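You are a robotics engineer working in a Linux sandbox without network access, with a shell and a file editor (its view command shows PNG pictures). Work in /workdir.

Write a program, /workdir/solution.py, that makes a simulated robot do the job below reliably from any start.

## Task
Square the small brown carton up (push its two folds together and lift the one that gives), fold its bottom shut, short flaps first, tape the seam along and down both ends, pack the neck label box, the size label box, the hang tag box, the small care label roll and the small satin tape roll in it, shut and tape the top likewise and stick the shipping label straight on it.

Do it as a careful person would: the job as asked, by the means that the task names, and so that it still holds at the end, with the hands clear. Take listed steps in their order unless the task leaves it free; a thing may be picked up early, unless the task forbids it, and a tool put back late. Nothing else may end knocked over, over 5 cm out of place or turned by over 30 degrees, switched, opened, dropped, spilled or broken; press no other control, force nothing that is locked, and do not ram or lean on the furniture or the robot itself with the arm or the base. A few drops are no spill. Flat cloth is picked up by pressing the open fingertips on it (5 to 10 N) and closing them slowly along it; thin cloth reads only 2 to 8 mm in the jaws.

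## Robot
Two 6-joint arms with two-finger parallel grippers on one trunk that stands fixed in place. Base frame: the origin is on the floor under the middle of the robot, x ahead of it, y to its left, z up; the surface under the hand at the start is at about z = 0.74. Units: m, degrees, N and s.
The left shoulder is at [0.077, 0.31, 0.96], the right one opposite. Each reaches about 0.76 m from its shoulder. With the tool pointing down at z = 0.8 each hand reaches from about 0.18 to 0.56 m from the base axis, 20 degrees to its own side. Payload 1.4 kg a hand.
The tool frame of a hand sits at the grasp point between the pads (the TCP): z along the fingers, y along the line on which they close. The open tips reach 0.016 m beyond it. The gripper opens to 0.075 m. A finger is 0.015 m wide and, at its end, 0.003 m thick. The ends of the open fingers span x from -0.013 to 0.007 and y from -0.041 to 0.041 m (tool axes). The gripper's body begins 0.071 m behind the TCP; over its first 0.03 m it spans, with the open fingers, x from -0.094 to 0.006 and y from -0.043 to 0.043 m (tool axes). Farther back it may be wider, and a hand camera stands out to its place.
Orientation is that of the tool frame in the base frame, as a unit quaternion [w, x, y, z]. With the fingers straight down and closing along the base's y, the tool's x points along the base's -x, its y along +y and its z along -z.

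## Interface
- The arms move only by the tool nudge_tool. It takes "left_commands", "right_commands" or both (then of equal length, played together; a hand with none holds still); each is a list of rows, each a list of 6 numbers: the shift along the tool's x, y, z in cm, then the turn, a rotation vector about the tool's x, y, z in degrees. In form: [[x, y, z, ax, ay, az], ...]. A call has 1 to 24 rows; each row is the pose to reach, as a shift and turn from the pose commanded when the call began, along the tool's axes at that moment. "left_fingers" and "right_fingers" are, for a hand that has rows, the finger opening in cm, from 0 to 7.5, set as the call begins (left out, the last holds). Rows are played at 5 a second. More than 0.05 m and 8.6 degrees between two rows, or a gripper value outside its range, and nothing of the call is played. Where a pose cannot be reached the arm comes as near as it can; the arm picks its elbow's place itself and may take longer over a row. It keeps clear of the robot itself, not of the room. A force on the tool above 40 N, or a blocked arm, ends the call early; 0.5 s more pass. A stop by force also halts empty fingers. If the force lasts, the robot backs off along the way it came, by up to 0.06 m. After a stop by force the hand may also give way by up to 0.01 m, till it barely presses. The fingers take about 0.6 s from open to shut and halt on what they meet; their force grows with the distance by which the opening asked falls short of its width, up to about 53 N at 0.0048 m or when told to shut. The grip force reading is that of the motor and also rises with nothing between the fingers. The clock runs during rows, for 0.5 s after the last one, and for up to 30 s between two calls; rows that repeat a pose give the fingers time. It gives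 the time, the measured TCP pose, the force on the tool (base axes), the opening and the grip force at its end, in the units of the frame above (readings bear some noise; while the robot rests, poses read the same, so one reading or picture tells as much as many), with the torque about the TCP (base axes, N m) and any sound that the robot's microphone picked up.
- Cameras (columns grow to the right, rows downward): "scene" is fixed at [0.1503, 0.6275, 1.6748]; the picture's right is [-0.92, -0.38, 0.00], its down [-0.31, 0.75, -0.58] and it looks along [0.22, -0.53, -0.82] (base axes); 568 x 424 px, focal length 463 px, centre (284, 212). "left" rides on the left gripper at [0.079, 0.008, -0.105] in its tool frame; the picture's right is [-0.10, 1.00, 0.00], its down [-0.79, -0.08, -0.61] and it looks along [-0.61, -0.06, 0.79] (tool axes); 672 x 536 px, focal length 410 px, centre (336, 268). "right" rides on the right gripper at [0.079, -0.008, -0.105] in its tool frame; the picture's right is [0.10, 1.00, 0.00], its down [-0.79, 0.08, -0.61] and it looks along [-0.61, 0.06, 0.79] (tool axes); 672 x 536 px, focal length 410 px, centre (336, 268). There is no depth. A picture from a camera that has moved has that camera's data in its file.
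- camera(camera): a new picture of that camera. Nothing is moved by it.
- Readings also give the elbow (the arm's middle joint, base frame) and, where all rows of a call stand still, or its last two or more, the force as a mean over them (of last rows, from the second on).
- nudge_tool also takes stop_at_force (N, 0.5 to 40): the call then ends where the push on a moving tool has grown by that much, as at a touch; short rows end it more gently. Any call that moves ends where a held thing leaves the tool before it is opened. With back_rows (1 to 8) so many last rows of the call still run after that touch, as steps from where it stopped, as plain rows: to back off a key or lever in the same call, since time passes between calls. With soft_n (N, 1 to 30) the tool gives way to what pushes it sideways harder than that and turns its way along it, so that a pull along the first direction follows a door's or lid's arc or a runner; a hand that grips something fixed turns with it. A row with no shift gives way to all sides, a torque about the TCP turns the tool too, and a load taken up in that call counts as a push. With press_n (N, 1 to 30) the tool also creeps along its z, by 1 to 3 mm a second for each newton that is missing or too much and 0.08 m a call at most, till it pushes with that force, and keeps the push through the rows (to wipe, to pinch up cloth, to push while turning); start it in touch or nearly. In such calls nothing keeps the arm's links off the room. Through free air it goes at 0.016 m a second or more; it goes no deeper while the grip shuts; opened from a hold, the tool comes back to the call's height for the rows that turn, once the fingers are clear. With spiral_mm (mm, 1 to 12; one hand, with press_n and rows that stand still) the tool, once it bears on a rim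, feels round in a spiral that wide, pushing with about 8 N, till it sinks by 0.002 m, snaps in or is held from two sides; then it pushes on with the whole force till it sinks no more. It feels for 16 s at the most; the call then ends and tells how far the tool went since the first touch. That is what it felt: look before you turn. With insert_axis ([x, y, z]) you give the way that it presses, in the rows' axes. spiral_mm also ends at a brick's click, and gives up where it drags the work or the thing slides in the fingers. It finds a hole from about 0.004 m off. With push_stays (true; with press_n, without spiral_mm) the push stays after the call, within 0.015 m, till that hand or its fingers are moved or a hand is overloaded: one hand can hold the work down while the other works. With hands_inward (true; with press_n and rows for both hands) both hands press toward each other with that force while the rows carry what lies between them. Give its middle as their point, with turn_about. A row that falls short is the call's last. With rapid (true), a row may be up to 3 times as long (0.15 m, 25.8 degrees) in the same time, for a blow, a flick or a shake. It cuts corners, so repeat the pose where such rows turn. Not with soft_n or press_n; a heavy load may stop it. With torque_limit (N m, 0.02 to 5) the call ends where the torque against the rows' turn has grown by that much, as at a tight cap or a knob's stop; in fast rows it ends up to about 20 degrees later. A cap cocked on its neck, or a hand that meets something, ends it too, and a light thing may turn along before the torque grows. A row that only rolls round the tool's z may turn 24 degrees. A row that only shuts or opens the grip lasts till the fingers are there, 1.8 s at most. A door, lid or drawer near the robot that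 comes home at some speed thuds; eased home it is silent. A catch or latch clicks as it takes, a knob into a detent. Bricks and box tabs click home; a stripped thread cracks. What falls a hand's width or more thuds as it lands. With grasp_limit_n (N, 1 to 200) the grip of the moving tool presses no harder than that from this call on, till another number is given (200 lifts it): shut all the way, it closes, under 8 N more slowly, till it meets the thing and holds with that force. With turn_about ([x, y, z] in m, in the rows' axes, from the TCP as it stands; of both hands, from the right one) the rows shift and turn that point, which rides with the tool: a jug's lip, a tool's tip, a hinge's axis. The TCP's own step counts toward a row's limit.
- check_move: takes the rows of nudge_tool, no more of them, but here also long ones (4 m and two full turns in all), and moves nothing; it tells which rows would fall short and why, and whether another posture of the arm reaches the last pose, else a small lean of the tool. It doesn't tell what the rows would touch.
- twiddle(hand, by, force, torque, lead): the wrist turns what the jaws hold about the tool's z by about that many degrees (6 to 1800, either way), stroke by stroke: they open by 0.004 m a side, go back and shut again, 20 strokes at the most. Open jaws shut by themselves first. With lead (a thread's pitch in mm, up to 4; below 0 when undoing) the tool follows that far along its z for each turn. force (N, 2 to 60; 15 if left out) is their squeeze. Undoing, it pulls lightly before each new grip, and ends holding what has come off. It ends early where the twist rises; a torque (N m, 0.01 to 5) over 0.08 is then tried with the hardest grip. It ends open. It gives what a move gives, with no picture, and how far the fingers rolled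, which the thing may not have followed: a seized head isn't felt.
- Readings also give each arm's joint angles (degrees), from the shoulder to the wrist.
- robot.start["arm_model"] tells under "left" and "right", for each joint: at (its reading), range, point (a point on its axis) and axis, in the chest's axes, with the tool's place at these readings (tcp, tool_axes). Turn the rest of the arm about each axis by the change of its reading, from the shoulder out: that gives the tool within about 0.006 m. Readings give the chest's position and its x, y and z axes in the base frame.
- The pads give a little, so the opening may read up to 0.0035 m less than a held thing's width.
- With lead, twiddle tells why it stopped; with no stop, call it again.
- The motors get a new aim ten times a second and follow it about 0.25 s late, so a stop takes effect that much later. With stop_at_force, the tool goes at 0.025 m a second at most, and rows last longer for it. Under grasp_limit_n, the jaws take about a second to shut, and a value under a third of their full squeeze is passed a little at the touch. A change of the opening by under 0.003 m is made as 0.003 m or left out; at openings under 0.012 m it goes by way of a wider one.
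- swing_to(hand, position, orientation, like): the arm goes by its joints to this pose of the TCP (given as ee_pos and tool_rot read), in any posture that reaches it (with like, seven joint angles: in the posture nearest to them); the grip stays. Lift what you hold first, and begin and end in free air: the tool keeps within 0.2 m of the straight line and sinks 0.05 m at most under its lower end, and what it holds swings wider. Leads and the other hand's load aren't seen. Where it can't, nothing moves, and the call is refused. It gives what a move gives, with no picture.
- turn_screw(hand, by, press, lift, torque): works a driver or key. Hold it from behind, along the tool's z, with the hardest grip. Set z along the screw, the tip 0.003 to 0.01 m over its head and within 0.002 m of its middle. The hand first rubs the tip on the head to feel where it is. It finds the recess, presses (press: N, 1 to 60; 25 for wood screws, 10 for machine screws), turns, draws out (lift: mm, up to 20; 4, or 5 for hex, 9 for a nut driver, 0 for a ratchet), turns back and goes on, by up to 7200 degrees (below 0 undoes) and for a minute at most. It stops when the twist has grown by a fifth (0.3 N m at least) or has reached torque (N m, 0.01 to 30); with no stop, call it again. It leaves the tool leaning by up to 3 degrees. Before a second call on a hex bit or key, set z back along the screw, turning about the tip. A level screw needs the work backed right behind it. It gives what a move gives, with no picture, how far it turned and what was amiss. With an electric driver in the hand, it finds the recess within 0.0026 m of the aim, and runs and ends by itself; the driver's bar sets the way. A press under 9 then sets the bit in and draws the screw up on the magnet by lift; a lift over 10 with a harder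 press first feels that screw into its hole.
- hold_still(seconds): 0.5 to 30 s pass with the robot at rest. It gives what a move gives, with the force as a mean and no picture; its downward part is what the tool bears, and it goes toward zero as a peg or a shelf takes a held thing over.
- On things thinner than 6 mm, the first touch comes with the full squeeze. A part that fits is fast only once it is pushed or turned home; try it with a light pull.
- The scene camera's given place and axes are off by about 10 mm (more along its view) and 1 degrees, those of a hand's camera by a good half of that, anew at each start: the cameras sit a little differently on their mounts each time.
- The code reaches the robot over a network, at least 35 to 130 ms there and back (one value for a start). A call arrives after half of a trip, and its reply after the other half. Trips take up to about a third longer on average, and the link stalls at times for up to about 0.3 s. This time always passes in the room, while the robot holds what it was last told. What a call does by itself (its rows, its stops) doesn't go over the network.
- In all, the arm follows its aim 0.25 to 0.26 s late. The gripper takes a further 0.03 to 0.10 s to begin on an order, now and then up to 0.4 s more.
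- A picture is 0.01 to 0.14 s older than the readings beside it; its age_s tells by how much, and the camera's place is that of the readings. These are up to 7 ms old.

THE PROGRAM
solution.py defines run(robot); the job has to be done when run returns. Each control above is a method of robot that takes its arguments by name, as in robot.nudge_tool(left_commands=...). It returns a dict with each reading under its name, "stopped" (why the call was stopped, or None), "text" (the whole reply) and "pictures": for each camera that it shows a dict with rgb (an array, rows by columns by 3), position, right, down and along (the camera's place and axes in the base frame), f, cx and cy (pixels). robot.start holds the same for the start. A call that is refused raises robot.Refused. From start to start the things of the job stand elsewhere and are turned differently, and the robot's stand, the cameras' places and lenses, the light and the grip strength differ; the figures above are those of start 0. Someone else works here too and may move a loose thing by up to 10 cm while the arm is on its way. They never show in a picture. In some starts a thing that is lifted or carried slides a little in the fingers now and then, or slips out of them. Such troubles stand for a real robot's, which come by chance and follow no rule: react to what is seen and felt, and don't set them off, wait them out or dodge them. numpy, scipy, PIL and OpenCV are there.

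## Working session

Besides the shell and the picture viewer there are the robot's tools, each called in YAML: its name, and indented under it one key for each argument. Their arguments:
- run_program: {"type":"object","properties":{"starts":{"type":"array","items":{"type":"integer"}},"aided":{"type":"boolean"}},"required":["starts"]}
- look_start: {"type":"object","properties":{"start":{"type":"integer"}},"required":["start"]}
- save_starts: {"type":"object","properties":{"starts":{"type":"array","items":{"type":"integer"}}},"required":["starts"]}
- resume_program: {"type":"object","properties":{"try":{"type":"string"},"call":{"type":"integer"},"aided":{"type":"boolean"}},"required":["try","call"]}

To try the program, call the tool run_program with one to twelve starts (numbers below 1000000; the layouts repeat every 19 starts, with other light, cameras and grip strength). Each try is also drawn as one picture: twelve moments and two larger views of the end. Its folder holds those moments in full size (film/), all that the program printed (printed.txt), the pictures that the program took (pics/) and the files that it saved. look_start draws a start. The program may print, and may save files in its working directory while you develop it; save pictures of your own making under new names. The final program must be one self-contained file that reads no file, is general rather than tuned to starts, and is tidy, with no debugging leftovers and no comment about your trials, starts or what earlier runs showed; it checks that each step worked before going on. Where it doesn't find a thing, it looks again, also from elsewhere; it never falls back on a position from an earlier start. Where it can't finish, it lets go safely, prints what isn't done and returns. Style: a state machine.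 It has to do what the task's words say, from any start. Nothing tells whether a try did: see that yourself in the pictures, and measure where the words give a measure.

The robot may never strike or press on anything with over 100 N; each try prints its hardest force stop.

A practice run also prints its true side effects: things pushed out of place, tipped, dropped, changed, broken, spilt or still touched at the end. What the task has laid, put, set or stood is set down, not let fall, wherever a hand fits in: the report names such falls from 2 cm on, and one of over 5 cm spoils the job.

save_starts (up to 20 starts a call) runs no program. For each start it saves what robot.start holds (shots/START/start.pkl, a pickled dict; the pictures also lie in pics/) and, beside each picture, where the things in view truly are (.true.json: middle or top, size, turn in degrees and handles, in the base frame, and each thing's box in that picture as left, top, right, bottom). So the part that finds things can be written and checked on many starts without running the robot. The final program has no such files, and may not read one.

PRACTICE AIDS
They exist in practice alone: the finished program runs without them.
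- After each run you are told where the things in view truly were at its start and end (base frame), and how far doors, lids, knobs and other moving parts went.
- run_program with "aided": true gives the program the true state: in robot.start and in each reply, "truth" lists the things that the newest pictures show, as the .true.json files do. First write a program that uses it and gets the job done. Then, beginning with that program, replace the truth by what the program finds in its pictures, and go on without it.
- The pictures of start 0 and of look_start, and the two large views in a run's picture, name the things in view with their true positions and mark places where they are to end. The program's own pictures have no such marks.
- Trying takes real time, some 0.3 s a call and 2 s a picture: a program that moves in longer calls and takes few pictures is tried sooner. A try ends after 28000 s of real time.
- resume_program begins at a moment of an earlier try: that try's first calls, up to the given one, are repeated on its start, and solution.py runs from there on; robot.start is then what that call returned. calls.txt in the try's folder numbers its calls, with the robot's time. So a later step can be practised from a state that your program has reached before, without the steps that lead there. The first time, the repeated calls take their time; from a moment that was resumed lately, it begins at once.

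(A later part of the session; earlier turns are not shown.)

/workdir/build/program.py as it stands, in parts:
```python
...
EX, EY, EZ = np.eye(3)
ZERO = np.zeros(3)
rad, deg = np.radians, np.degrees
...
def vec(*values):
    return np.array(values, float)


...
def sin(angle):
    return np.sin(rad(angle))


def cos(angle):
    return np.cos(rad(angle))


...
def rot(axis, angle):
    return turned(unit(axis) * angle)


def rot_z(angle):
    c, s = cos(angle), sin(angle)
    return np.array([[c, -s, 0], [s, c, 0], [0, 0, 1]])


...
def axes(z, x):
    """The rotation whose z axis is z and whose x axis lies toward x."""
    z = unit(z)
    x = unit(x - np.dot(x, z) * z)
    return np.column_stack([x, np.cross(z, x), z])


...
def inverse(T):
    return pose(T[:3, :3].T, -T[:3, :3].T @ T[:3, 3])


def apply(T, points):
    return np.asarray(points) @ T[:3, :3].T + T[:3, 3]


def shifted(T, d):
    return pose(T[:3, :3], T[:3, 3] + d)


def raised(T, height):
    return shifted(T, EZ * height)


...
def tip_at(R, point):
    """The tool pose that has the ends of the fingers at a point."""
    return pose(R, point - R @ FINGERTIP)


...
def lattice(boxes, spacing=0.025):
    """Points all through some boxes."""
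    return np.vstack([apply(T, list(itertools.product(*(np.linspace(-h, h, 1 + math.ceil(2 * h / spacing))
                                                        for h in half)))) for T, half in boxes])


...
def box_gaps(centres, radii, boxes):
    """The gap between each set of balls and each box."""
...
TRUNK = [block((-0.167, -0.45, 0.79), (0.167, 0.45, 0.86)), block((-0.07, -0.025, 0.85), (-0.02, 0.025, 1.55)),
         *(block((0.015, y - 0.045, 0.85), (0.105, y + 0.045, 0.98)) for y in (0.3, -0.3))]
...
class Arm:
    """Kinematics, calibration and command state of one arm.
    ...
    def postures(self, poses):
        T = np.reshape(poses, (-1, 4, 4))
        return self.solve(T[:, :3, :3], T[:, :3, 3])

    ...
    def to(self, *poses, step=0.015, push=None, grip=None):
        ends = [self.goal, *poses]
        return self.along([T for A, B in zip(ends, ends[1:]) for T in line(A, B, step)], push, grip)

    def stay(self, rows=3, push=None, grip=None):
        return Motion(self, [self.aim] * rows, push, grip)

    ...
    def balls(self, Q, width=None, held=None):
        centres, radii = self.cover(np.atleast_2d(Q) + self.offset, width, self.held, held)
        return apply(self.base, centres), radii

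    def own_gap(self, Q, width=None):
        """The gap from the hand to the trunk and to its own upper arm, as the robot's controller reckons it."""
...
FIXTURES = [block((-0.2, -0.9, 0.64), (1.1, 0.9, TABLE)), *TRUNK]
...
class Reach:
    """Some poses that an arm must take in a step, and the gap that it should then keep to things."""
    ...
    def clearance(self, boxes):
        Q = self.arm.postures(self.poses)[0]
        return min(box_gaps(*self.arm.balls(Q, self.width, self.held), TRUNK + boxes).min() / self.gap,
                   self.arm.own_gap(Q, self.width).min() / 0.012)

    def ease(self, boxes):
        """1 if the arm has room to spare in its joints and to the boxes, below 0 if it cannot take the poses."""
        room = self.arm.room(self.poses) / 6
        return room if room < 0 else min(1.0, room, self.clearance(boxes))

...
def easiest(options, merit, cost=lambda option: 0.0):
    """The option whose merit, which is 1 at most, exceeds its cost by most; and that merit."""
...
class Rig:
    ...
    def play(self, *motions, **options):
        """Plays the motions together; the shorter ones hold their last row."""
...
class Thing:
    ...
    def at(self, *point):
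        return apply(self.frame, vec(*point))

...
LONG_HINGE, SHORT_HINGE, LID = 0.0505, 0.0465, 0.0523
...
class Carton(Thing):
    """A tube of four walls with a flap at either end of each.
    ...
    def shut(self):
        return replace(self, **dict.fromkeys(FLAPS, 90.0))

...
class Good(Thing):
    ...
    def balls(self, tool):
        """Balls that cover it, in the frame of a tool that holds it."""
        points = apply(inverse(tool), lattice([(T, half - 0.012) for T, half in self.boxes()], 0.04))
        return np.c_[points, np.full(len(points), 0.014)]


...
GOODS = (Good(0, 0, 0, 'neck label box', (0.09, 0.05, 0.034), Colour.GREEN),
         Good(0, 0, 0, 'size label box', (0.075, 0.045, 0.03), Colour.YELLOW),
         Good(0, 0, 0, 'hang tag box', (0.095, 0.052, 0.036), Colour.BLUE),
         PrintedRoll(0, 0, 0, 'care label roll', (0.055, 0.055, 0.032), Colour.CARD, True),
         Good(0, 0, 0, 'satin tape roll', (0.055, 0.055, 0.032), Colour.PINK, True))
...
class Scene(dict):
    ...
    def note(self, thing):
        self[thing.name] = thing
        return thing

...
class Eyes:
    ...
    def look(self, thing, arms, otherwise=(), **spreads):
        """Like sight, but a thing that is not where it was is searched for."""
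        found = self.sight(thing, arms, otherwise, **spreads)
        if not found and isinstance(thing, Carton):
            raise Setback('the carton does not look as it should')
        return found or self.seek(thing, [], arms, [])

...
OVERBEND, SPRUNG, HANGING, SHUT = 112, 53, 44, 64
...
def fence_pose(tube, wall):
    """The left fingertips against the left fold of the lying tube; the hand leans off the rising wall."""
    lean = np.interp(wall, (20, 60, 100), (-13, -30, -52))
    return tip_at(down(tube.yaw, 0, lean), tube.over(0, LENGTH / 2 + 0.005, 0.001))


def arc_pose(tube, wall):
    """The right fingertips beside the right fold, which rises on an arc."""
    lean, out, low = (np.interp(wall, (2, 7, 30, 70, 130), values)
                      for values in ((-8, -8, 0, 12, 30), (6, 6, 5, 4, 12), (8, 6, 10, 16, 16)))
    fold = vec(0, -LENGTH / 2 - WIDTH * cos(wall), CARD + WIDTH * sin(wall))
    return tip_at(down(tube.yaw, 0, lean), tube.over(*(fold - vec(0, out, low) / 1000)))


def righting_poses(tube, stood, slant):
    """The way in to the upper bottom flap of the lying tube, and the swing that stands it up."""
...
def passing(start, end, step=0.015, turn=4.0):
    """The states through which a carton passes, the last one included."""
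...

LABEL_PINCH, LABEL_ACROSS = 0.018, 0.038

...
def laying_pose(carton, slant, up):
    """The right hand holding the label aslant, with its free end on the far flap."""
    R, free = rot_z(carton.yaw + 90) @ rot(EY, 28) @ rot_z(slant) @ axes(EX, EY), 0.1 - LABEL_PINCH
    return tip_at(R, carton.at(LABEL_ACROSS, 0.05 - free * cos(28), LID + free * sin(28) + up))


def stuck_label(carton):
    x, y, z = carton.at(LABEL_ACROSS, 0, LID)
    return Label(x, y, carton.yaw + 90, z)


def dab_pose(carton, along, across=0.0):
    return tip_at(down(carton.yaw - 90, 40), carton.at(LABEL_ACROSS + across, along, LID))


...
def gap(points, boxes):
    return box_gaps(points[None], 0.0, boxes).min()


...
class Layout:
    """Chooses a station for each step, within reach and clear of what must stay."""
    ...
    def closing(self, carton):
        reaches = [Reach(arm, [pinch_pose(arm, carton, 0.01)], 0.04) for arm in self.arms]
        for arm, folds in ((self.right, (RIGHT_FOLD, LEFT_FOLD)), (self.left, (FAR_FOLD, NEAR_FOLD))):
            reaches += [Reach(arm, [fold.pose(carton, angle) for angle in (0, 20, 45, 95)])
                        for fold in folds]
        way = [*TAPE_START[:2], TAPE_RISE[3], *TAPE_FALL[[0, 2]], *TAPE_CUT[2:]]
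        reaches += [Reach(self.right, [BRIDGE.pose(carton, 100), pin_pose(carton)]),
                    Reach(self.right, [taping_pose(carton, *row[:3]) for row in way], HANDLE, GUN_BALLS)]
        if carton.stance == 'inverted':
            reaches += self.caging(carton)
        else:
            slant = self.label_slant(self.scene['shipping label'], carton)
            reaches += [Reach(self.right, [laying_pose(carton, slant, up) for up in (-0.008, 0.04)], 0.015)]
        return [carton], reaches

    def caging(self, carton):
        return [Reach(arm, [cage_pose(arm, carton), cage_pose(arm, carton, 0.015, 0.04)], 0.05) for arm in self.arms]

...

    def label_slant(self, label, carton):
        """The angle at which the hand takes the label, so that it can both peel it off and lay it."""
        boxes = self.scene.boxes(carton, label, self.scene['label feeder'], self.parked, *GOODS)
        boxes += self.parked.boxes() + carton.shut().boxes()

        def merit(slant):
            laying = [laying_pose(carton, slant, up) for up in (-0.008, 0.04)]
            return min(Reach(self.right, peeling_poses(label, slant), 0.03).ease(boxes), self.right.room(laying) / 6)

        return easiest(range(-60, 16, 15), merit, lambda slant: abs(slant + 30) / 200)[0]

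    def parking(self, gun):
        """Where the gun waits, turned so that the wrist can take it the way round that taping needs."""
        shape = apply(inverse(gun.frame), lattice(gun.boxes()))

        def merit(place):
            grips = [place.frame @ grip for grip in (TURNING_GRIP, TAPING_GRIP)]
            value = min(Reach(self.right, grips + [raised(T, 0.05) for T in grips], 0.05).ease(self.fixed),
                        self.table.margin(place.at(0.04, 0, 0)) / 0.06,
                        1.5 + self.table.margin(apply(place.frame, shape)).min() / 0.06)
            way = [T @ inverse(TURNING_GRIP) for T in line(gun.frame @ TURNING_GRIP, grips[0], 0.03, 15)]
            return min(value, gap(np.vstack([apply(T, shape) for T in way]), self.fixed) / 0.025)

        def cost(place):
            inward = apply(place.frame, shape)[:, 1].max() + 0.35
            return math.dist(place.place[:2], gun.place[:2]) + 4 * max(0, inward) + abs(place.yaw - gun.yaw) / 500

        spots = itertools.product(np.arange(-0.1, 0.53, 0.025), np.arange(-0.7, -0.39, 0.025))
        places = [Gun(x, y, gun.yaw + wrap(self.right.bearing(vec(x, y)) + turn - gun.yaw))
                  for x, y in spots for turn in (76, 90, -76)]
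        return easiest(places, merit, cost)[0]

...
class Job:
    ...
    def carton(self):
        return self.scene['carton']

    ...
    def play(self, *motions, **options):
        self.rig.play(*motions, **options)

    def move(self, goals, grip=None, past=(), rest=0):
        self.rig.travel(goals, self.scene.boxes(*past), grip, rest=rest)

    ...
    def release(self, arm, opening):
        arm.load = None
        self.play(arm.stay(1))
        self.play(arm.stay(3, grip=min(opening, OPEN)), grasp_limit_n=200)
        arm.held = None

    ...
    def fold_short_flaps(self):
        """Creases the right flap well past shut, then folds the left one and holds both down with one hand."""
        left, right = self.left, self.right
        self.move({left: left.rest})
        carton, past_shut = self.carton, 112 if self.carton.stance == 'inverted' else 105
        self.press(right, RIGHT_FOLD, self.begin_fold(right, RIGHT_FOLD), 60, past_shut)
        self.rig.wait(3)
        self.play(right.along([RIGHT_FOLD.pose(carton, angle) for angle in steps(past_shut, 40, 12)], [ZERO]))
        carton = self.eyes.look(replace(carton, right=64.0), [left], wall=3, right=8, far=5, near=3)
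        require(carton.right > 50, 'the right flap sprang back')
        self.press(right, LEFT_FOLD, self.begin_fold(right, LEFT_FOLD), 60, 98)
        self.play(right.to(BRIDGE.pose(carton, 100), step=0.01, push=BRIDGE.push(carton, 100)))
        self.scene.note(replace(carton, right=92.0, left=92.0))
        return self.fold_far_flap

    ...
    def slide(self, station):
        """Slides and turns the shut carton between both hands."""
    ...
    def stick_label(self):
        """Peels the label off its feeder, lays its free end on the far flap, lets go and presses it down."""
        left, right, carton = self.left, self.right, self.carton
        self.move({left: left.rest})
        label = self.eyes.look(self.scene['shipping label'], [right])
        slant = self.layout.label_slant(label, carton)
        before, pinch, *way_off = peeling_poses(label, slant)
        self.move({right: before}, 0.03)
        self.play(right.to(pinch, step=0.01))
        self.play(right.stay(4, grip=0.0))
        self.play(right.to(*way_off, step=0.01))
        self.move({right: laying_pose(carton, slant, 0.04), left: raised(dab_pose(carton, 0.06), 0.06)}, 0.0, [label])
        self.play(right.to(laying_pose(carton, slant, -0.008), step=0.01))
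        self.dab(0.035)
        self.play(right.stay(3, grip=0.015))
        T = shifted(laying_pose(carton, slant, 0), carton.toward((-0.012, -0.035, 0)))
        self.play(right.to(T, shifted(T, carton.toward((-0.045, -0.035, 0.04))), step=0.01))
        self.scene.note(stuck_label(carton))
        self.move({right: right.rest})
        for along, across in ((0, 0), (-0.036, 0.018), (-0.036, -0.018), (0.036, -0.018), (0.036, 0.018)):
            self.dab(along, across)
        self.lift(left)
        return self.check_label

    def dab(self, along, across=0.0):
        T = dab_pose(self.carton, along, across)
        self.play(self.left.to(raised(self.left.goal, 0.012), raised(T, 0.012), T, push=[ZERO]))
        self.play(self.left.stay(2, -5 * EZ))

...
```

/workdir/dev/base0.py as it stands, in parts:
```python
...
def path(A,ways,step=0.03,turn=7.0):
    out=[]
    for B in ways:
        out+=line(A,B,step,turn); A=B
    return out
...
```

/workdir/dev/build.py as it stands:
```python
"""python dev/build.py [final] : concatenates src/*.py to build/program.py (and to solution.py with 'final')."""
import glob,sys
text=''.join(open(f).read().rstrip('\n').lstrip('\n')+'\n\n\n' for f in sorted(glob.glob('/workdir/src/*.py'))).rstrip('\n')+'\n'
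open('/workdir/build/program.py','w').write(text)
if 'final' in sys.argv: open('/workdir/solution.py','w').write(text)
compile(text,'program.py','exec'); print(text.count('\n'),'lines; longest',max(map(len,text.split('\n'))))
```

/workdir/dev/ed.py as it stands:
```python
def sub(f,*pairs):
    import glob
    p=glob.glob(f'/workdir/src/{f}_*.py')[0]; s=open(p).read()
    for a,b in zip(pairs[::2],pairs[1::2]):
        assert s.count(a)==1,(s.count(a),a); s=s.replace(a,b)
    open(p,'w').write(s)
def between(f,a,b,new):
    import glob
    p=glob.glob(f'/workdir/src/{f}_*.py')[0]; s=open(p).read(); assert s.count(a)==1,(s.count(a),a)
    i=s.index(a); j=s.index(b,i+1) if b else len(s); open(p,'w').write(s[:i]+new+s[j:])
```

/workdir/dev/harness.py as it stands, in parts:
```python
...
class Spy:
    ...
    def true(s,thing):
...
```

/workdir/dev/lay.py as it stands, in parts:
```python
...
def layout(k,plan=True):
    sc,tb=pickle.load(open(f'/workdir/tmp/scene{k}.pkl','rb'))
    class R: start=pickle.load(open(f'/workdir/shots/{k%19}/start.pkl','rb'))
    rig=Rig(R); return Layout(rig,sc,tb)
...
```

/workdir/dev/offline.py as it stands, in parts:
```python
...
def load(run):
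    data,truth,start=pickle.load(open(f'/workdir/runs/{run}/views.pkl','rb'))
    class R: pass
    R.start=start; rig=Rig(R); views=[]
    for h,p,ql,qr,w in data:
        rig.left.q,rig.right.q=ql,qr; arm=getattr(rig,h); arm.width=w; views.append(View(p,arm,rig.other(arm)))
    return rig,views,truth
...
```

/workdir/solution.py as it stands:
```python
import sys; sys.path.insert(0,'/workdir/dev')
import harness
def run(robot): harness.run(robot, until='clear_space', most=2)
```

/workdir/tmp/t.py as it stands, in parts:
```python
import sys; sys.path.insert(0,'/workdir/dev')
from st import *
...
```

```bash
cd /workdir && cat > tmp/lab.py <<'E'
import sys,pickle; sys.path.insert(0,'/workdir/build')
from program import *
R=Arm('right'); L=Arm('left')
def peel(label,slant,flip,pitch):
    Rm=rot_z(label.yaw+slant)@rot(EY,pitch)@axes(EX,EY*flip)
    return [tip_at(Rm,label.at(LABEL_PINCH-0.05-back,0,up)) for back,up in ((0.045,0),(0,0),(0.04,0.02),(0.07,0.05))]
def lay(carton,slant,flip,up,slope=28):
    Rm,free=rot_z(carton.yaw+90)@rot(EY,slope)@rot_z(slant)@axes(EX,EY*flip),0.1-LABEL_PINCH
    return tip_at(Rm,carton.at(LABEL_ACROSS,0.05-free*cos(slope),LID+free*sin(slope)+up))
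S=list(range(-75,76,15))
print('slants',S)
for k in range(19):
    sc,tb=pickle.load(open(f'tmp/scene{k}.pkl','rb')); lb=sc['shipping label']
    print(k,'label',np.round(lb.place,3))
    boxes=sc.boxes(sc['carton'],lb,sc['tape gun'],*GOODS)
    for flip in (1,-1):
        print('   ',flip,' | '.join(' '.join('%3d'%max(-9,min(9,9*Reach(R,peel(lb,s,flip,p),0.03,gap=.004).ease(boxes))) for s in S) for p in (18,32)))
print('lay')
for yaw in (51,43,30,15,0,-15,-30):
  for y in (-0.02,0.05):
    c=Carton(.41,y,yaw,'upright',90).shut()
    print(yaw,y,' | '.join(' '.join('%3d'%max(-9,min(9,9*Reach(R,[lay(c,s,flip,u) for u in (0,.04)],0.015,gap=.004).ease(c.boxes()))) for s in S) for flip in (1,-1)))
E
python tmp/lab.py
```

```text
slants [-75, -60, -45, -30, -15, 0, 15, 30, 45, 60, 75]
0 label [ 0.735 -0.394 12.957]
    1  -9   9   9   9   9   9   9  -9  -9  -9  -9 |  -9   0   9   9   9   9   9  -9  -9  -9  -9
    -1  -9  -9   9   9   9   9   9  -9  -9  -9  -9 |  -9  -9   9   9   9   9  -3  -9  -9  -9  -9
1 label [  0.198  -0.531 -65.44 ]
    1  -9  -6  -9  -9  -9  -9  -9  -1  -9  -9  -9 |  -9  -9  -9  -9  -9  -9  -9  -2  -9  -9  -9
    -1  -9  -9  -9  -9  -1  -9  -9  -9  -9  -9  -6 |  -9  -9  -9  -9  -9  -9  -9  -9  -9  -9  -9
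2 label [ 0.704 -0.263 12.768]
    1  -9  -5   9   9   9   9   9   9   6  -9  -9 |  -9  -9   4   9   9   9   9   9  -9  -9  -9
    -1  -9  -9   9   9   9   9   9   8  -9  -9  -9 |  -9  -9   9   9   9   9   9  -8  -9  -9  -9
3 label [ 0.576 -0.347 -0.042]
    1  -9  -9   6   4  -1   6   9   9   9  -9  -9 |  -9  -9  -8   9   9   9   9   9   9  -9  -9
    -1  -9  -9   9   9   9   0   2   9  -9  -9  -9 |  -9  -9   9   9   9   9   9  -4  -9  -9  -9
4 label [  0.563  -0.24  -21.059]
    1  -9  -9  -9  -9  -9   9   0   0   9  -9  -9 |  -9  -9  -9  -9  -9   0   9   9   9  -9  -9
    -1  -9  -9  -6   9   9   9   9   2  -2   8  -2 |  -9  -9   9   9   9   9   9   9   9   8  -9
5 label [  0.626  -0.416 -27.943]
    1  -9  -9  -9  -9   9   9   9   9   9  -9  -9 |  -9  -9  -9  -9   1   9   9   9   9  -9  -9
    -1  -9  -9   9   9   9   9   9   9   9   5  -9 |  -9  -9   9   9   9   9   9   9   9  -9  -9
6 label [ 0.512 -0.229 -1.696]
    1  -9  -9  -9  -9  -9  -9  -9   3   9  -9  -9 |  -9  -9  -9  -9   7   9   9   9   9  -9  -9
    -1  -9  -9   9   9   9  -4  -9  -9  -3  -9  -9 |  -9  -9   9   9   9   9   9   9   1  -9  -9
7 label [ 0.666 -0.309  3.757]
    1  -9  -9   9   9   9   9   9   9   9  -9  -9 |  -9  -9  -6   9   9   9   9   9   9  -9  -9
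    -1  -9  -9   9   9   9   9   9   9  -9  -9  -9 |  -9  -9   9   9   9   9   9   0  -9  -9  -9
8 label [ 0.793 -0.369 -2.332]
    1  -9  -9   9   9   9   9   9  -9  -9  -9  -9 |  -9  -9  -5   9   9   9   9  -9  -9  -9  -9
    -1  -9  -9  -9   9   9   9   9   9   0  -9  -9 |  -9  -9  -9  -9   9   9   9   6  -9  -9  -9
9 label [ 0.637 -0.272 -8.615]
    1  -9  -9  -9   0   9   9   9   9   9  -9  -9 |  -9  -9  -9  -9   9   9   9   9   9  -9  -9
    -1  -9  -9   9   9   9   9   9   9   9  -4  -9 |  -9  -9   9   9   9   9   9   9   6  -9  -9
10 label [ 0.601 -0.301 -3.031]
    1  -9  -9  -9   9   8   7   9   9   9  -9  -9 |  -9  -9  -9   1   9   9   9   9   9  -9  -9
    -1  -9  -9   9   9   9   9   6   9   2  -9  -9 |  -9  -9   9   9   9   9   9   9  -9  -9  -9
11 label [  0.598  -0.409 -13.238]
    1  -9  -9  -9   9   9   9   9   9   9  -9  -9 |  -9  -9  -9   4   9   9   9   9   9  -9  -9
    -1  -9  -9   9   9   9   9   9   9   0  -9  -9 |  -9  -9   9   9   9   9   9   9  -9  -9  -9
12 label [ 0.512 -0.287 17.733]
    1  -9  -2  -9  -9  -9   6   9   9   9  -9  -9 |  -9  -9   9   9   9   9   9   9   9  -9  -9
    -1  -9  -9   9  -9  -9  -9   1  -9  -9  -9  -9 |  -9  -9   9   9   9   9  -7  -9  -9  -9  -9
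13 label [  0.706  -0.253 -13.882]
    1  -9  -9  -9  -9   9   9   9   9   9  -9  -9 |  -9  -9  -9  -9   0   9   9   9   9  -9  -9
    -1  -9  -9  -9   9   9   9   9   9   9   9  -9 |  -9  -9  -9   5   9   9   9   9   9  -5  -9
14 label [  0.674  -0.23  -17.136]
    1  -9  -9  -9  -9   4   9   9   9   9  -9  -9 |  -9  -9  -9  -9  -9   9   9   9   9  -9  -9
    -1  -9  -9  -9   9   9   9   9   9   9   9  -5 |  -9  -9  -9   9   9   9   9   9   9   3  -9
15 label [  0.667  -0.21  -15.342]
    1  -9  -9  -9  -9   4   9   9   9   9  -9  -9 |  -9  -9  -9  -9  -9   9   9   9   9  -9  -9
    -1  -9  -9  -9   9   9   9   9   9   9   9  -5 |  -9  -9  -9   9   9   9   9   9   9   3  -9
16 label [ 0.655 -0.32  26.69 ]
    1   3   9   9   9   9   9   9   9  -9  -9  -9 |  -9   9   9   9   9   9   9   4  -9  -9  -9
    -1  -9  -9   9   9   9   9  -8  -9  -9  -9  -9 |  -9  -9   9   9   9   3  -9  -9  -9  -9  -9
17 label [  0.529  -0.366 -21.603]
    1  -9  -9  -9  -9   0  -9  -9   2   9  -9  -9 |  -9  -9  -9  -9   1   9   9   9   9  -9  -9
    -1  -9  -9   9   9   9   6  -9  -9  -3  -7  -9 |  -9  -9   9   9   9   9   9   9   7  -9  -9
18 label [ 0.508 -0.265 21.868]
    1  -9   1  -9  -9  -9   9   9   9   9  -4  -9 |  -9  -9   9   9   9   9   9   9   9  -9  -9
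    -1  -9  -9   9  -9  -9  -9   2  -9  -9  -9  -9 |  -9  -9   9   9   9   9  -9  -9  -9  -9  -9
lay
51 -0.02   9   9   9   9  -9  -9  -9  -9  -9  -9  -9 |  -6  -9  -9  -9  -9  -9  -9  -9  -9  -9  -9
51 0.05   9   9   9   5  -9  -9  -9  -9  -9  -9  -9 |  -3  -9  -9  -9  -9  -9  -9  -9  -9  -9  -9
43 -0.02   9   9   9   9  -9  -9  -9  -9  -9  -9  -9 |  -4  -9  -9  -9  -9  -9  -9  -9  -9  -9  -9
43 0.05   9   9   9   9  -9  -9  -9  -9  -9  -9  -9 |  -1  -9  -9  -9  -9  -9  -9  -9  -9  -9  -9
30 -0.02   9   9   9   9   9  -9  -9  -9  -9  -9  -9 |  -8  -5  -9  -9  -9  -9  -9  -9  -9  -9  -9
30 0.05   9   9   9   9   9  -9  -9  -9  -9  -9  -9 |  -9  -1  -9  -9  -9  -9  -9  -9  -9  -9  -9
15 -0.02   5   9   9   9   9   9  -9  -9  -9  -9  -9 |  -5  -9  -3  -9  -9  -9  -9  -9  -9  -9  -9
15 0.05   9   9   9   9   9   9  -9  -9  -9  -9  -9 |  -9  -9   2  -8  -9  -9  -9  -9  -9  -9  -9
0 -0.02   5   9   9   9   9   9   9  -9  -9  -9  -9 |  -9  -9   5   0  -9  -9  -9  -9  -9  -9  -9
0 0.05   9   9   9   9   9   9   9  -9  -9  -9  -9 |  -9  -9   5   8  -2  -9  -9  -9  -9  -9  -9
-15 -0.02   9   9   9   9   9   9   9   4  -9  -9  -9 |  -9  -9   5   9   7  -9  -9  -9  -9  -9  -9
-15 0.05   9   9   9   9   9   9   9   9  -9  -9  -9 |  -9  -9   5   9   9   4  -9  -9  -9  -9  -9
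-30 -0.02   9   9   9   9   9   9   9   9  -1  -9  -9 |  -9  -9   5   9   9   9  -1  -9  -9  -9  -9
-30 0.05   9   9   9   9   9   9   9   9   9  -9  -9 |  -9  -9   5   9   9   9   9  -7  -9  -9  -9
```

```bash
cd /workdir && cat > tmp/lab.py <<'E'
import sys,pickle; sys.path.insert(0,'/workdir/build')
from program import *
R=Arm('right'); L=Arm('left')
def peel(label,slant,flip,pitch):
    Rm=rot_z(label.yaw)@rot(EY,pitch)@rot_z(slant)@axes(EX,EY*flip)
    T=tip_at(Rm,label.at(LABEL_PINCH-0.05,0,0)); w=rot_z(label.yaw)@rot(EY,pitch)@EX
    return [shifted(T,-w*b+EZ*u) for b,u in ((0.04,0),(0,0),(0.03,0.02),(0.05,0.05))]
S=list(range(-60,46,15))
print('slants',S)
for k in range(19):
    sc,tb=pickle.load(open(f'tmp/scene{k}.pkl','rb')); lb=sc['shipping label']
    boxes=sc.boxes(sc['carton'],lb,sc['tape gun'],sc['label feeder'],*GOODS)
    for flip in (1,-1) if k==1 else (1,):
        print('%2d'%k,flip,' | '.join(' '.join('%2d'%max(-9,min(9,9*Reach(R,peel(lb,s,flip,p),0.03,gap=.012).ease(boxes))) for s in S) for p in ((18,30,45,60,70,80) if k==1 else (18,30,45))))
E
python tmp/lab.py; grep -n "FINGERTIP" src/a_geometry.py; python - <<'E'
import json,glob
for f in glob.glob('/workdir/shots/7/pics/*.true.json'):
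    for t in (lambda d: d if isinstance(d,list) else d.get('things',d))(json.load(open(f))):
        if 'label' in t['name'] and ('feeder' in t['name'] or 'shipping' in t['name']): print(t)
E
```

```text
slants [-60, -45, -30, -15, 0, 15, 30, 45]
 0 1  9  9  9  9  9  9 -9 -9 |  9  9  9  9  9  9 -9 -9 |  9  9  9  9  9 -9 -9 -9
 1 1 -6 -9 -9 -9 -9 -9  0 -9 | -9 -9 -9 -9 -9 -9 -9 -9 | -9 -9 -9 -8 -9 -2 -9 -8 | -9 -9 -9 -9 -9 -2  0  3 | -9 -9 -7 -1  0  3  9  9 | -9 -9  1  6  8  9  9  9
 1 -1  0 -9 -9  0 -9 -9 -9 -9 |  1 -5 -9 -9 -9 -9 -9 -9 |  4  2  0 -6 -3 -9 -8 -9 |  8  6  3  0 -9 -9 -8 -9 |  9  9  8  6 -1  0  0 -8 |  6  9  9  9  6  8  8  0
 2 1  9  9  9  9  9  9  9  8 |  9  9  9  9  9  9  9 -9 |  9  9  9  9  9  9  8 -9
 3 1  9  9  7  4  9  9  9  9 |  3  9  9  9  9  9  9  9 |  0  9  9  9  9  9  9  9
 4 1 -9 -9 -9 -5  9  1 -4 -1 | -9 -9 -9 -9  5  9  9  9 | -9 -9 -9 -9  0  9  9  9
 5 1 -9 -9  7  9  9  9  9  9 | -9 -9 -3  9  9  9  9  9 | -9 -9 -7  9  9  9  9  9
 6 1 -9 -9  8 -3 -9 -9  0  9 | -9 -9  0  9  9  9  9  9 | -9 -9 -2  9  9  9  9  9
 7 1  9  9  9  9  9  9  9  9 |  9  9  9  9  9  9  9  9 |  9  9  9  9  9  9  9  9
 8 1  5  9  9  9  9  9 -9 -9 | -9  9  9  9  9  9 -9 -9 | -9 -9  8  9  1 -9 -9 -9
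 9 1 -9 -9  9  9  9  9  9  9 | -9 -9  9  9  9  9  9  9 | -9 -9  5  9  9  9  9  9
10 1 -9  9  9  9  9  9  9  9 | -9  7  9  9  9  9  9  9 | -9  4  9  9  9  9  9  9
11 1 -9  9  9  9  9  9  9  9 | -9  9  9  9  9  9  9  9 | -9  8  9  9  9  9  9  9
12 1 -7 -9 -9 -9  9  9  9  9 |  9  9  9  9  9  9  9  9 |  9  9  9  9  9  9  9  9
13 1 -9 -9  8  9  9  9  9  9 | -9 -9 -2  9  9  9  9  9 | -9 -9 -7  9  9  9  9  9
14 1 -9 -9 -9  9  9  9  9  9 | -9 -9 -9  3  9  9  9  9 | -9 -9 -9 -3  9  9  9  9
15 1 -9 -9 -9  9  9  9  9  9 | -9 -9 -9  2  9  9  9  9 | -9 -9 -9 -3  9  9  9  9
16 1  9  9  9  9  9  9  9 -9 |  9  9  9  9  9  9 -9 -9 |  9  9  9  9  9  9 -9 -9
17 1 -9 -9  1  8 -9 -9 -1  9 | -9 -9 -8  9  9  9  9  9 | -9 -9 -9  9  9  9  9  9
18 1 -9 -9 -9 -9  9  9  9  9 |  9  9  9  9  9  9  9  9 |  9  9  9  9  9  9  9  9
130:FINGERTIP = vec(0.001, 0, 0.017)
135:    return pose(R, point - R @ FINGERTIP)
{'name': 'shipping label', 'centre': [0.667, -0.318, 0.815], 'size': [0.064, 0.1, 0.0], 'yaw': -88.0, 'tilt': 0, 'foot_top_z': [0.814, 0.816], 'box': [201, 85, 234, 100]}
{'name': 'shipping label', 'centre': [0.667, -0.318, 0.815], 'size': [0.064, 0.1, 0.0], 'yaw': -88.0, 'tilt': 0, 'foot_top_z': [0.814, 0.816]}
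{'name': 'shipping label', 'centre': [0.667, -0.318, 0.815], 'size': [0.064, 0.1, 0.0], 'yaw': -88.0, 'tilt': 0, 'foot_top_z': [0.814, 0.816]}
```

View /workdir/shots/1/pics/000_scene.png

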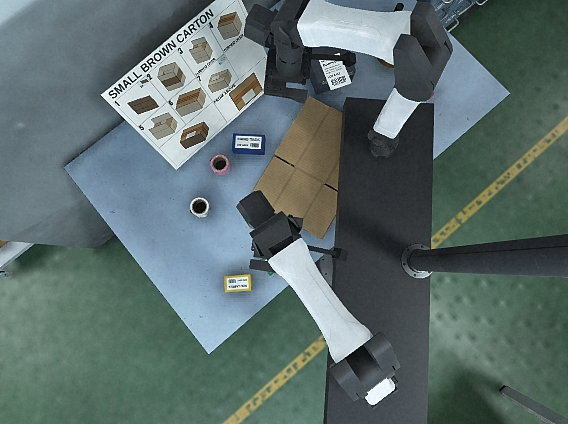

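```bash
cd /workdir && cat > tmp/lab2.py <<'E'
import sys,pickle; sys.path.insert(0,'/workdir/build')
from program import *
R=Arm('right'); L=Arm('left')
sc,tb=pickle.load(open(f'tmp/scene1.pkl','rb')); lb=sc['shipping label']
boxes=sc.boxes(sc['carton'],lb,sc['tape gun'],*GOODS)
print({k:np.round(v.place,3) for k,v in sc.items()})
res=[]
for flip in (1,-1):
  for pitch in range(0,61,10):
    for tw in range(-40,41,10):
      for slant in range(-105,106,15):
        for ac in (0,0.018,-.018):
          Rm=rot_z(lb.yaw)@rot(EY,pitch)@rot(EX,tw)@rot_z(slant)@axes(EX,EY*flip)
          T=tip_at(Rm,lb.at(-0.036,ac,0)); w=Rm[:,2]
          P=[shifted(T,-w*b+EZ*u) for b,u in ((0.03,0),(0,0),(0.02,0.03))]
          room=R.room(P)
          if room<3: continue
          Q=R.postures(P)[0]
          g=box_gaps(*R.balls(Q,.03),FIXTURES).min(); gf=box_gaps(*R.balls(Q,.03),boxes).min(); own=R.own_gap(Q,.03).min()
          if min(g,own)>.004 and gf>-.003: res.append((round(deg(math.acos(abs(Rm[2,1])))),flip,pitch,tw,slant,ac,round(room),round(g*1e3),round(gf*1e3),round(own*1e3)))
for r in sorted(res)[:45]: print(r)
E
python tmp/lab2.py
```

```text
{'carton': array([  0.263,  -0.192, -25.554]), 'board': array([  0.509,  -0.371, -42.151]), 'tape gun': array([-1.2000e-02, -6.2300e-01, -5.8089e+01]), 'shipping label': array([  0.198,  -0.531, -65.44 ]), 'neck label box': array([3.2000e-01, 2.7000e-02, 4.2535e+01]), 'size label box': array([0.423, 0.107, 9.114]), 'hang tag box': array([ 0.436, -0.306,  2.464]), 'satin tape roll': array([ 0.514, -0.238,  0.   ]), 'care label roll': array([ 0.561, -0.102,  0.   ]), 'label feeder': array([  0.198,  -0.531, -65.44 ])}
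(14, -1, 10, 10, -60, 0, 10, 10, -2, 10)
(14, -1, 10, 10, -60, 0.018, 6, 20, 1, 26)
(20, -1, 0, 20, -60, 0.018, 13, 21, 0, 21)
(20, 1, 0, 20, -90, -0.018, 3, 8, 4, 8)
(20, 1, 0, 20, -75, 0.018, 8, 11, 5, 11)
(22, -1, 10, 20, -60, 0, 21, 8, -2, 8)
(22, -1, 10, 20, -60, 0.018, 16, 24, 1, 24)
(22, -1, 20, 10, -60, 0, 15, 17, -1, 17)
(22, -1, 20, 10, -60, 0.018, 10, 32, 3, 32)
(28, -1, 20, 20, -60, 0, 22, 23, -2, 23)
(28, -1, 20, 20, -60, 0.018, 17, 36, 1, 36)
(28, 1, 20, -20, 60, -0.018, 28, 8, 1, 8)
(28, 1, 20, -20, 60, 0, 27, 8, -2, 8)
(30, -1, 0, 30, -60, 0.018, 25, 16, 1, 16)
(30, -1, 30, 0, -60, -0.018, 16, 10, 4, 12)
(30, -1, 30, 0, -60, 0, 11, 8, 5, 24)
(30, -1, 30, 0, -60, 0.018, 7, 6, 8, 38)
(30, -1, 30, 0, -45, -0.018, 21, 9, 12, 9)
(30, -1, 30, 0, -45, 0, 22, 12, 12, 12)
(30, -1, 30, 0, -45, 0.018, 23, 15, 12, 15)
(30, 1, 0, 30, -90, 0.018, 4, 33, 4, 33)
(30, 1, 0, 30, -75, 0.018, 4, 5, 5, 5)
(30, 1, 30, 0, 60, -0.018, 20, 4, 8, 4)
(31, -1, 10, 30, -60, 0, 30, 9, -3, 9)
(31, -1, 10, 30, -60, 0.018, 25, 23, 0, 23)
(31, -1, 30, -10, -45, 0, 16, 6, 9, 6)
(31, -1, 30, -10, -45, 0.018, 18, 8, 9, 8)
(31, -1, 30, 10, -60, -0.018, 21, 23, -1, 23)
(31, -1, 30, 10, -60, 0, 17, 32, 1, 32)
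(31, -1, 30, 10, -60, 0.018, 12, 35, 5, 38)
(31, -1, 30, 10, -45, -0.018, 27, 14, 12, 14)
(31, -1, 30, 10, -45, 0, 28, 18, 12, 18)
(31, -1, 30, 10, -45, 0.018, 29, 21, 12, 21)
(31, 1, 30, -10, 45, -0.018, 26, 9, 12, 6)
(31, 1, 30, -10, 60, -0.018, 26, 16, 5, 16)
(31, 1, 30, -10, 60, 0, 24, 16, 1, 16)
(31, 1, 30, -10, 60, 0.018, 23, 13, -1, 13)
(36, -1, 20, 30, -60, 0.018, 24, 40, 0, 40)
(36, -1, 20, 30, -45, -0.018, 29, 6, 8, 6)
(36, -1, 20, 30, -45, 0, 33, 6, 8, 6)
(36, -1, 20, 30, -45, 0.018, 34, 7, 8, 7)
(36, -1, 30, 20, -60, 0, 21, 35, -2, 35)
(36, -1, 30, 20, -60, 0.018, 17, 39, 2, 39)
(36, -1, 30, 20, -45, -0.018, 33, 18, 8, 18)
(36, -1, 30, 20, -45, 0, 34, 24, 10, 24)
```

```bash
cd /workdir && cat > tmp/e1.py <<'E'
import sys; sys.path.insert(0,'/workdir/dev')
from ed import *
between('i','LABEL_PINCH, LABEL_ACROSS = ','def stuck_label','''LABEL_FREE, LABEL_ACROSS = 0.082, 0.038


@dataclass(frozen=True)
class LabelHold:
    """The right hand pinching the label's end, turned by slant in its plane, with the camera to one side.

    The label slopes down from the fingers, by one angle as it is peeled off and by another as it is laid.
    """
    slant: float
    side: int
    peel: float
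    lay: float

    def pose(self, yaw, slope, point):
        return tip_at(rot_z(yaw) @ rot(EY, slope) @ rot_z(self.slant) @ axes(EX, EY * self.side), point)

    def peeling(self, label):
        """The way in to the overhanging end of the label, and the way off the feeder with it."""
        T = self.pose(label.yaw, self.peel, label.at(0.05 - LABEL_FREE, 0, 0))
        return [shifted(T, EZ * up - T[:3, 2] * back) for back, up in ((0.035, 0), (0, 0), (0.02, 0.02), (0.03, 0.07))]

    def laying(self, carton):
        """The way down till the free end lies on the far flap, and the way out once the fingers are open."""
        point = carton.at(LABEL_ACROSS, 0.05 - LABEL_FREE * cos(self.lay), LID + LABEL_FREE * sin(self.lay))
        T, back = self.pose(carton.yaw + 90, self.lay, point), rot_z(carton.yaw + self.slant / 2) @ -EY
        return [shifted(T, EZ * up + back * out) for out, up in ((0, 0.04), (0, -0.008), (0.038, 0), (0.06, 0.04))]

    def balls(self):
        T = inverse(self.pose(0, 0, ZERO))
        return np.array([(*apply(T, vec(x, y, 0)), 0.015) for x in (0.025, 0.05, 0.075) for y in (-0.022, 0.022)])


''')
between('j','    def label_slant(','    def parking(','''    def labelling(self, carton):
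        """Where the shut carton is to stand and how the label is held, so that it can be both peeled and laid."""
        label, feeder = self.scene['shipping label'], self.scene['label feeder']
        boxes = self.scene.boxes(carton, label, feeder)

        @functools.lru_cache(None)
        def peeling(hold):
            way = hold.peeling(label)
            return min(Reach(self.right, way, 0.03, gap=0.012).ease(boxes + carton.boxes()),
                       Reach(self.right, way, 0.03, gap=0.002).clearance(feeder.boxes()))

        @functools.lru_cache(None)
        def standing(place):
            reaches = [Reach(self.left, [dab_pose(place, along) for along in (-0.04, 0.06)])]
            if place is not carton:
                reaches += self.caging(carton) + self.caging(place)
            return self.merit([place, *passing(carton, place, 0.03, 12)], reaches, boxes + feeder.boxes())

        def merit(option):
            place, hold = option
            if peeling(hold) < 0:
                return peeling(hold) - 9
            laying = Reach(self.right, hold.laying(place), 0.015, gap=0.01)
            return min(peeling(hold), standing(place), laying.ease(boxes + feeder.boxes() + place.boxes()))

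        def cost(option):
            place, hold = option
            return (0.3 * (place is not carton) + abs(place.yaw - carton.yaw) / 300 + abs(hold.slant + 20) / 300
                    + math.dist(place.place[:2], carton.place[:2]) + (hold.peel + hold.lay - 46) / 200)

        holds = [LabelHold(*values) for values in itertools.product(range(-60, 46, 15), (1, -1), (18, 30), (28, 38))]
        places = itertools.product((0.41, 0.37), (-0.02, 0.04), (25, 10, -5, -20))
        return easiest(itertools.product([carton, *map(carton.placed, places)], holds), merit, cost)[0]

''')
sub('j','''        if carton.stance == 'inverted':
            reaches += self.caging(carton)
        else:
            slant = self.label_slant(self.scene['shipping label'], carton)
            reaches += [Reach(self.right, [laying_pose(carton, slant, up) for up in (-0.008, 0.04)], 0.015)]
        return [carton], reaches
''','''        return [carton], reaches + self.caging(carton)
''')
between('k','        self.move({left: left.rest})\n        label = ','        self.scene.note(stuck_label(carton))','''        station, hold = self.layout.labelling(carton)
        if station is not carton:
            self.slide(station)
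            return self.stick_label
        self.move({left: left.rest})
        label = self.eyes.look(self.scene['shipping label'], [right])
        (before, pinch, *way_off), (above, laid, *way_out) = hold.peeling(label), hold.laying(carton)
        self.move({right: before}, 0.03)
        self.play(right.to(pinch, step=0.01))
        self.play(right.stay(4, grip=0.0))
        self.play(right.to(*way_off, step=0.01))
        right.held = hold.balls()
        self.move({right: above, left: raised(dab_pose(carton, 0.06), 0.06)}, 0.0, [label])
        self.play(right.to(laid, step=0.01))
        self.dab(0.035)
        self.release(right, 0.015)
        self.play(right.to(*way_out, step=0.01))
''')
E
python tmp/e1.py && python dev/build.py && cat > tmp/lab3.py <<'E'
import sys,pickle,time; sys.path.insert(0,'/workdir/build')
from program import *
class RG: arms=(Arm('left'),Arm('right'))
for k in range(19):
    sc,tb=pickle.load(open(f'tmp/scene{k}.pkl','rb')); t=time.time()
    L=Layout(RG,sc,tb); t1=time.time()-t
    ms=[L.merit(*f(c),b) for f,c,b in ((L.erecting,L.blank,L.before),(L.closing,L.bottom,L.fixed+L.parked.boxes()),(L.turning,L.spit,L.fixed+L.parked.boxes()),(L.closing,L.top,L.fixed+L.parked.boxes()))]
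    for g in GOODS: del sc[g.name]
    sc.note(L.parked); c=sc.note(L.top.shut()); t=time.time()
    import program; e0=program.easiest; got=[]
    program.easiest=lambda *a: got.append(e0(*a)) or got[-1]
    p,h=L.labelling(c); program.easiest=e0
    print(k,' '.join(f'({x.x*1e3:.0f},{x.y*1e3:.0f},{x.yaw:.0f}){m:.1f}' for x,m in zip((L.blank,L.bottom,L.spit,L.top),ms)),f'{t1:.0f}s','same' if p is c else np.round(p.place,2),h,round(got[-1][1],2),f'{time.time()-t:.1f}s',flush=True)
E
python tmp/lab3.py
```

```text
2671 lines; longest 119
0 (440,-10,-3)1.0 (410,0,43)1.0 (390,10,0)1.0 (410,-20,43)1.0 0s same LabelHold(slant=-45, side=1, peel=18, lay=28) 1.0 0.1s
1 (420,-10,-3)1.0 (410,0,43)1.0 (390,10,0)1.0 (410,-20,43)1.0 3s [  0.41  -0.02 -20.  ] LabelHold(slant=-45, side=-1, peel=30, lay=38) 0.82 0.4s
2 (440,-10,-3)1.0 (410,0,43)1.0 (390,10,0)1.0 (410,-20,43)1.0 0s same LabelHold(slant=-30, side=1, peel=18, lay=28) 1.0 0.0s
3 (420,-10,-3)1.0 (410,0,43)1.0 (390,10,0)1.0 (410,-20,43)1.0 0s same LabelHold(slant=-30, side=1, peel=18, lay=28) 1.0 0.0s
4 (380,10,-3)0.7 (410,0,43)1.0 (390,10,0)1.0 (410,-20,43)1.0 4s [ 0.41 -0.02 -5.  ] LabelHold(slant=15, side=1, peel=30, lay=28) 1.0 0.3s
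5 (440,-10,-3)1.0 (410,0,43)1.0 (410,10,0)1.0 (410,-20,43)1.0 0s same LabelHold(slant=-30, side=1, peel=18, lay=28) 0.75 0.2s
6 (360,-30,-3)0.2 (410,0,43)1.0 (350,10,0)1.0 (410,0,43)1.0 8s [ 0.41 -0.02 10.  ] LabelHold(slant=0, side=1, peel=30, lay=28) 1.0 0.4s
7 (420,-10,-3)1.0 (410,0,43)1.0 (390,10,0)1.0 (410,-20,43)1.0 0s same LabelHold(slant=-30, side=1, peel=18, lay=28) 0.98 0.0s
8 (480,-10,-3)0.8 (430,-20,43)0.5 (450,10,0)1.0 (450,-20,43)1.0 9s same LabelHold(slant=-45, side=1, peel=18, lay=28) 1.0 0.0s
9 (400,70,5)0.5 (410,0,43)1.0 (390,10,0)1.0 (410,-20,43)1.0 6s same LabelHold(slant=-30, side=1, peel=30, lay=28) 0.92 0.1s
10 (420,-10,-3)1.0 (410,0,43)1.0 (390,10,0)1.0 (410,-20,43)1.0 0s same LabelHold(slant=-30, side=1, peel=30, lay=28) 1.0 0.0s
11 (420,-10,-3)1.0 (410,0,43)1.0 (390,10,0)1.0 (410,-20,43)1.0 0s same LabelHold(slant=-45, side=1, peel=18, lay=28) 1.0 0.0s
12 (400,70,5)0.5 (410,0,43)1.0 (370,10,0)1.0 (410,-20,43)1.0 6s same LabelHold(slant=-30, side=1, peel=30, lay=28) 1.0 0.0s
13 (440,-10,-3)1.0 (410,0,43)1.0 (410,10,0)1.0 (410,-20,43)1.0 0s same LabelHold(slant=-30, side=1, peel=18, lay=28) 0.9 0.1s
14 (440,-10,-3)1.0 (410,0,43)1.0 (390,10,0)1.0 (410,-20,43)1.0 0s [ 0.41 -0.02 10.  ] LabelHold(slant=0, side=1, peel=30, lay=28) 1.0 0.3s
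15 (420,-10,-3)1.0 (410,0,43)1.0 (390,10,0)1.0 (410,-20,43)1.0 0s [ 0.41 -0.02 10.  ] LabelHold(slant=0, side=1, peel=30, lay=28) 1.0 0.3s
16 (440,-10,-3)1.0 (410,0,43)1.0 (410,10,0)1.0 (410,-20,43)1.0 0s same LabelHold(slant=-30, side=1, peel=30, lay=28) 1.0 0.1s
17 (420,-10,-3)1.0 (410,0,43)1.0 (390,10,0)1.0 (410,-20,43)1.0 0s [ 4.1e-01 -2.0e-02  2.5e+01] LabelHold(slant=-15, side=1, peel=18, lay=28) 1.0 0.2s
18 (380,70,5)0.2 (410,0,43)1.0 (350,10,0)1.0 (410,-20,43)1.0 6s same LabelHold(slant=-30, side=1, peel=30, lay=28) 1.0 0.0s
```

```bash
cd /workdir && cat > tmp/er.py <<'E'
import sys,pickle,time; sys.path.insert(0,'/workdir/build')
from program import *
class RG: arms=(Arm('left'),Arm('right'))
for k in map(int,sys.argv[1:]):
    sc,tb=pickle.load(open(f'tmp/scene{k}.pkl','rb'))
    L=Layout.__new__(Layout); L.arms=L.left,L.right=RG.arms; L.scene,L.table=sc,tb
    gun=sc['tape gun']; boxes=sc.boxes(sc['carton'],*GOODS)
    print(k,{n:np.round(sc[n].place,3).tolist() for n in ('board','label feeder','tape gun','carton')})
    res=[]
    for x in np.arange(.34,.5,.02):
      for y in np.arange(-.05,.2,.02):
        for yaw in (-19,-11,-3,5,13,21):
            b=Carton(x,y,yaw); walls=(2,30,70,OVERBEND); cs=[replace(b,wall=w) for w in walls]
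            pts=lattice([bx for c in cs for bx in c.boxes()],.04); g=gap(pts,TRUNK+boxes)/.02
            if g<.3: continue
            f=Reach(L.left,[fence_pose(b,w) for w in walls]).ease(boxes); a=Reach(L.right,[arc_pose(b,w) for w in walls]).ease(boxes)
            best=max((Reach(L.right,sum(righting_poses(replace(b,wall=SPRUNG),Carton(.383,.018,-3,'inverted',44),s),[]),.06).ease(boxes),s) for s in (10,20,30,40,50))
            ent=max((Reach(L.right,(lambda e:e[0]+e[1][:1])(righting_poses(replace(b,wall=SPRUNG),Carton(.383,.018,-3,'inverted',44),s)),.06).ease(boxes),s) for s in (10,20,30,40,50))
            res.append((round(min(g,f,a,best[0],1),2),round(x,2),round(y,2),yaw,*np.round((g,f,a,best[0],best[1],ent[0],ent[1]),1).tolist()))
    for r in sorted(res,reverse=True)[:8]: print('  ',*r)
E
python tmp/er.py 6 18 12 9 4 7
```

```text
6 {'board': [0.625, 0.236, -4.092], 'label feeder': [0.512, -0.229, -1.696], 'tape gun': [0.331, -0.423, -7.496], 'carton': [0.351, 0.009, -32.846]}
   1.0 0.44 0.15 -3 2.5 1.0 1.0 1.0 50.0 1.0 50.0
   1.0 0.44 0.15 -11 2.0 1.0 1.0 1.0 50.0 1.0 50.0
   1.0 0.42 0.13 5 2.2 1.0 1.0 1.0 50.0 1.0 50.0
   1.0 0.4 0.13 13 2.5 1.0 1.0 1.0 50.0 1.0 50.0
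   0.91 0.36 0.13 21 1.1 1.0 1.0 0.9 50.0 0.9 50.0
   0.89 0.42 0.17 -3 3.5 1.0 1.0 0.9 30.0 1.0 10.0
   0.89 0.42 0.15 -3 2.8 1.0 1.0 0.9 30.0 1.0 10.0
   0.87 0.38 0.11 21 2.1 1.0 0.9 1.0 40.0 1.0 40.0
18 {'board': [0.625, 0.081, 1.728], 'label feeder': [0.508, -0.265, 21.868], 'tape gun': [0.428, -0.455, 10.842], 'carton': [0.331, 0.002, -6.12]}
   1.0 0.44 0.15 -3 2.4 1.0 1.0 1.0 50.0 1.0 50.0
   1.0 0.44 0.15 -11 1.8 1.0 1.0 1.0 50.0 1.0 50.0
   1.0 0.44 0.13 -3 2.3 1.0 1.0 1.0 50.0 1.0 50.0
   1.0 0.44 0.13 -11 1.8 1.0 1.0 1.0 50.0 1.0 50.0
   1.0 0.44 0.11 -3 1.3 1.0 1.0 1.0 50.0 1.0 50.0
   1.0 0.44 0.11 -11 1.4 1.0 1.0 1.0 50.0 1.0 50.0
   1.0 0.42 0.13 5 3.0 1.0 1.0 1.0 50.0 1.0 50.0
   1.0 0.42 0.11 5 2.0 1.0 1.0 1.0 50.0 1.0 50.0
12 {'board': [0.601, 0.062, -4.127], 'label feeder': [0.512, -0.287, 17.733], 'tape gun': [0.448, -0.454, 7.816], 'carton': [0.318, 0.007, 19.971]}
   1.0 0.44 0.15 -3 1.8 1.0 1.0 1.0 50.0 1.0 50.0
   1.0 0.44 0.15 -11 1.4 1.0 1.0 1.0 50.0 1.0 50.0
   1.0 0.44 0.13 -3 1.7 1.0 1.0 1.0 50.0 1.0 50.0
   1.0 0.44 0.13 -11 1.3 1.0 1.0 1.0 50.0 1.0 50.0
   1.0 0.44 0.11 -3 1.7 1.0 1.0 1.0 50.0 1.0 50.0
   1.0 0.44 0.11 -11 1.3 1.0 1.0 1.0 50.0 1.0 50.0
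   1.0 0.44 0.09 -3 1.6 1.0 1.0 1.0 50.0 1.0 50.0
   1.0 0.44 0.09 -11 1.2 1.0 1.0 1.0 50.0 1.0 50.0
9 {'board': [0.66, 0.142, -11.619], 'label feeder': [0.637, -0.272, -8.615], 'tape gun': [0.398, -0.297, 3.329], 'carton': [0.34, 0.053, -2.246]}
   1.0 0.46 0.11 -3 2.1 1.0 1.0 1.0 50.0 1.0 50.0
   1.0 0.46 0.11 -11 3.0 1.0 1.0 1.0 50.0 1.0 50.0
   1.0 0.46 0.09 -3 1.9 1.0 1.0 1.0 50.0 1.0 50.0
   1.0 0.46 0.09 -11 2.5 1.0 1.0 1.0 50.0 1.0 50.0
   1.0 0.46 0.07 -3 1.8 1.0 1.0 1.0 50.0 1.0 50.0
   1.0 0.44 0.15 -3 3.2 1.0 1.0 1.0 50.0 1.0 50.0
   1.0 0.44 0.15 -11 4.4 1.0 1.0 1.0 50.0 1.0 50.0
   1.0 0.44 0.13 -3 3.0 1.0 1.0 1.0 50.0 1.0 50.0
4 {'board': [0.62, 0.068, 0.231], 'label feeder': [0.563, -0.24, -21.059], 'tape gun': [0.339, -0.4, -8.125], 'carton': [0.303, 0.103, 21.835]}
   1.0 0.44 0.15 -3 2.4 1.0 1.0 1.0 50.0 1.0 50.0
   1.0 0.44 0.15 -11 1.7 1.0 1.0 1.0 50.0 1.0 50.0
   1.0 0.44 0.13 -3 2.1 1.0 1.0 1.0 50.0 1.0 50.0
   1.0 0.44 0.13 -11 1.7 1.0 1.0 1.0 50.0 1.0 50.0
   1.0 0.44 0.11 -3 1.1 1.0 1.0 1.0 50.0 1.0 50.0
   1.0 0.44 0.11 -11 1.7 1.0 1.0 1.0 50.0 1.0 50.0
   1.0 0.44 0.09 -11 1.2 1.0 1.0 1.0 50.0 1.0 50.0
   1.0 0.42 0.13 5 2.7 1.0 1.0 1.0 50.0 1.0 50.0
7 {'board': [0.689, 0.031, -8.895], 'label feeder': [0.666, -0.309, 3.757], 'tape gun': [0.429, -0.446, 9.765], 'carton': [0.326, -0.0, 3.573]}
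   1.0 0.48 0.09 -3 3.2 1.0 1.0 1.0 50.0 1.0 50.0
   1.0 0.48 0.07 -3 3.2 1.0 1.0 1.0 50.0 1.0 50.0
   1.0 0.48 0.05 -3 2.8 1.0 1.0 1.0 50.0 1.0 50.0
   1.0 0.48 0.03 -3 2.2 1.0 1.0 1.0 50.0 1.0 50.0
   1.0 0.48 0.01 -3 2.1 1.0 1.0 1.0 40.0 1.0 40.0
   1.0 0.48 -0.01 -3 1.6 1.0 1.0 1.0 30.0 1.0 30.0
   1.0 0.46 0.11 -3 4.3 1.0 1.0 1.0 50.0 1.0 50.0
   1.0 0.46 0.11 -11 5.4 1.0 1.0 1.0 50.0 1.0 50.0
```

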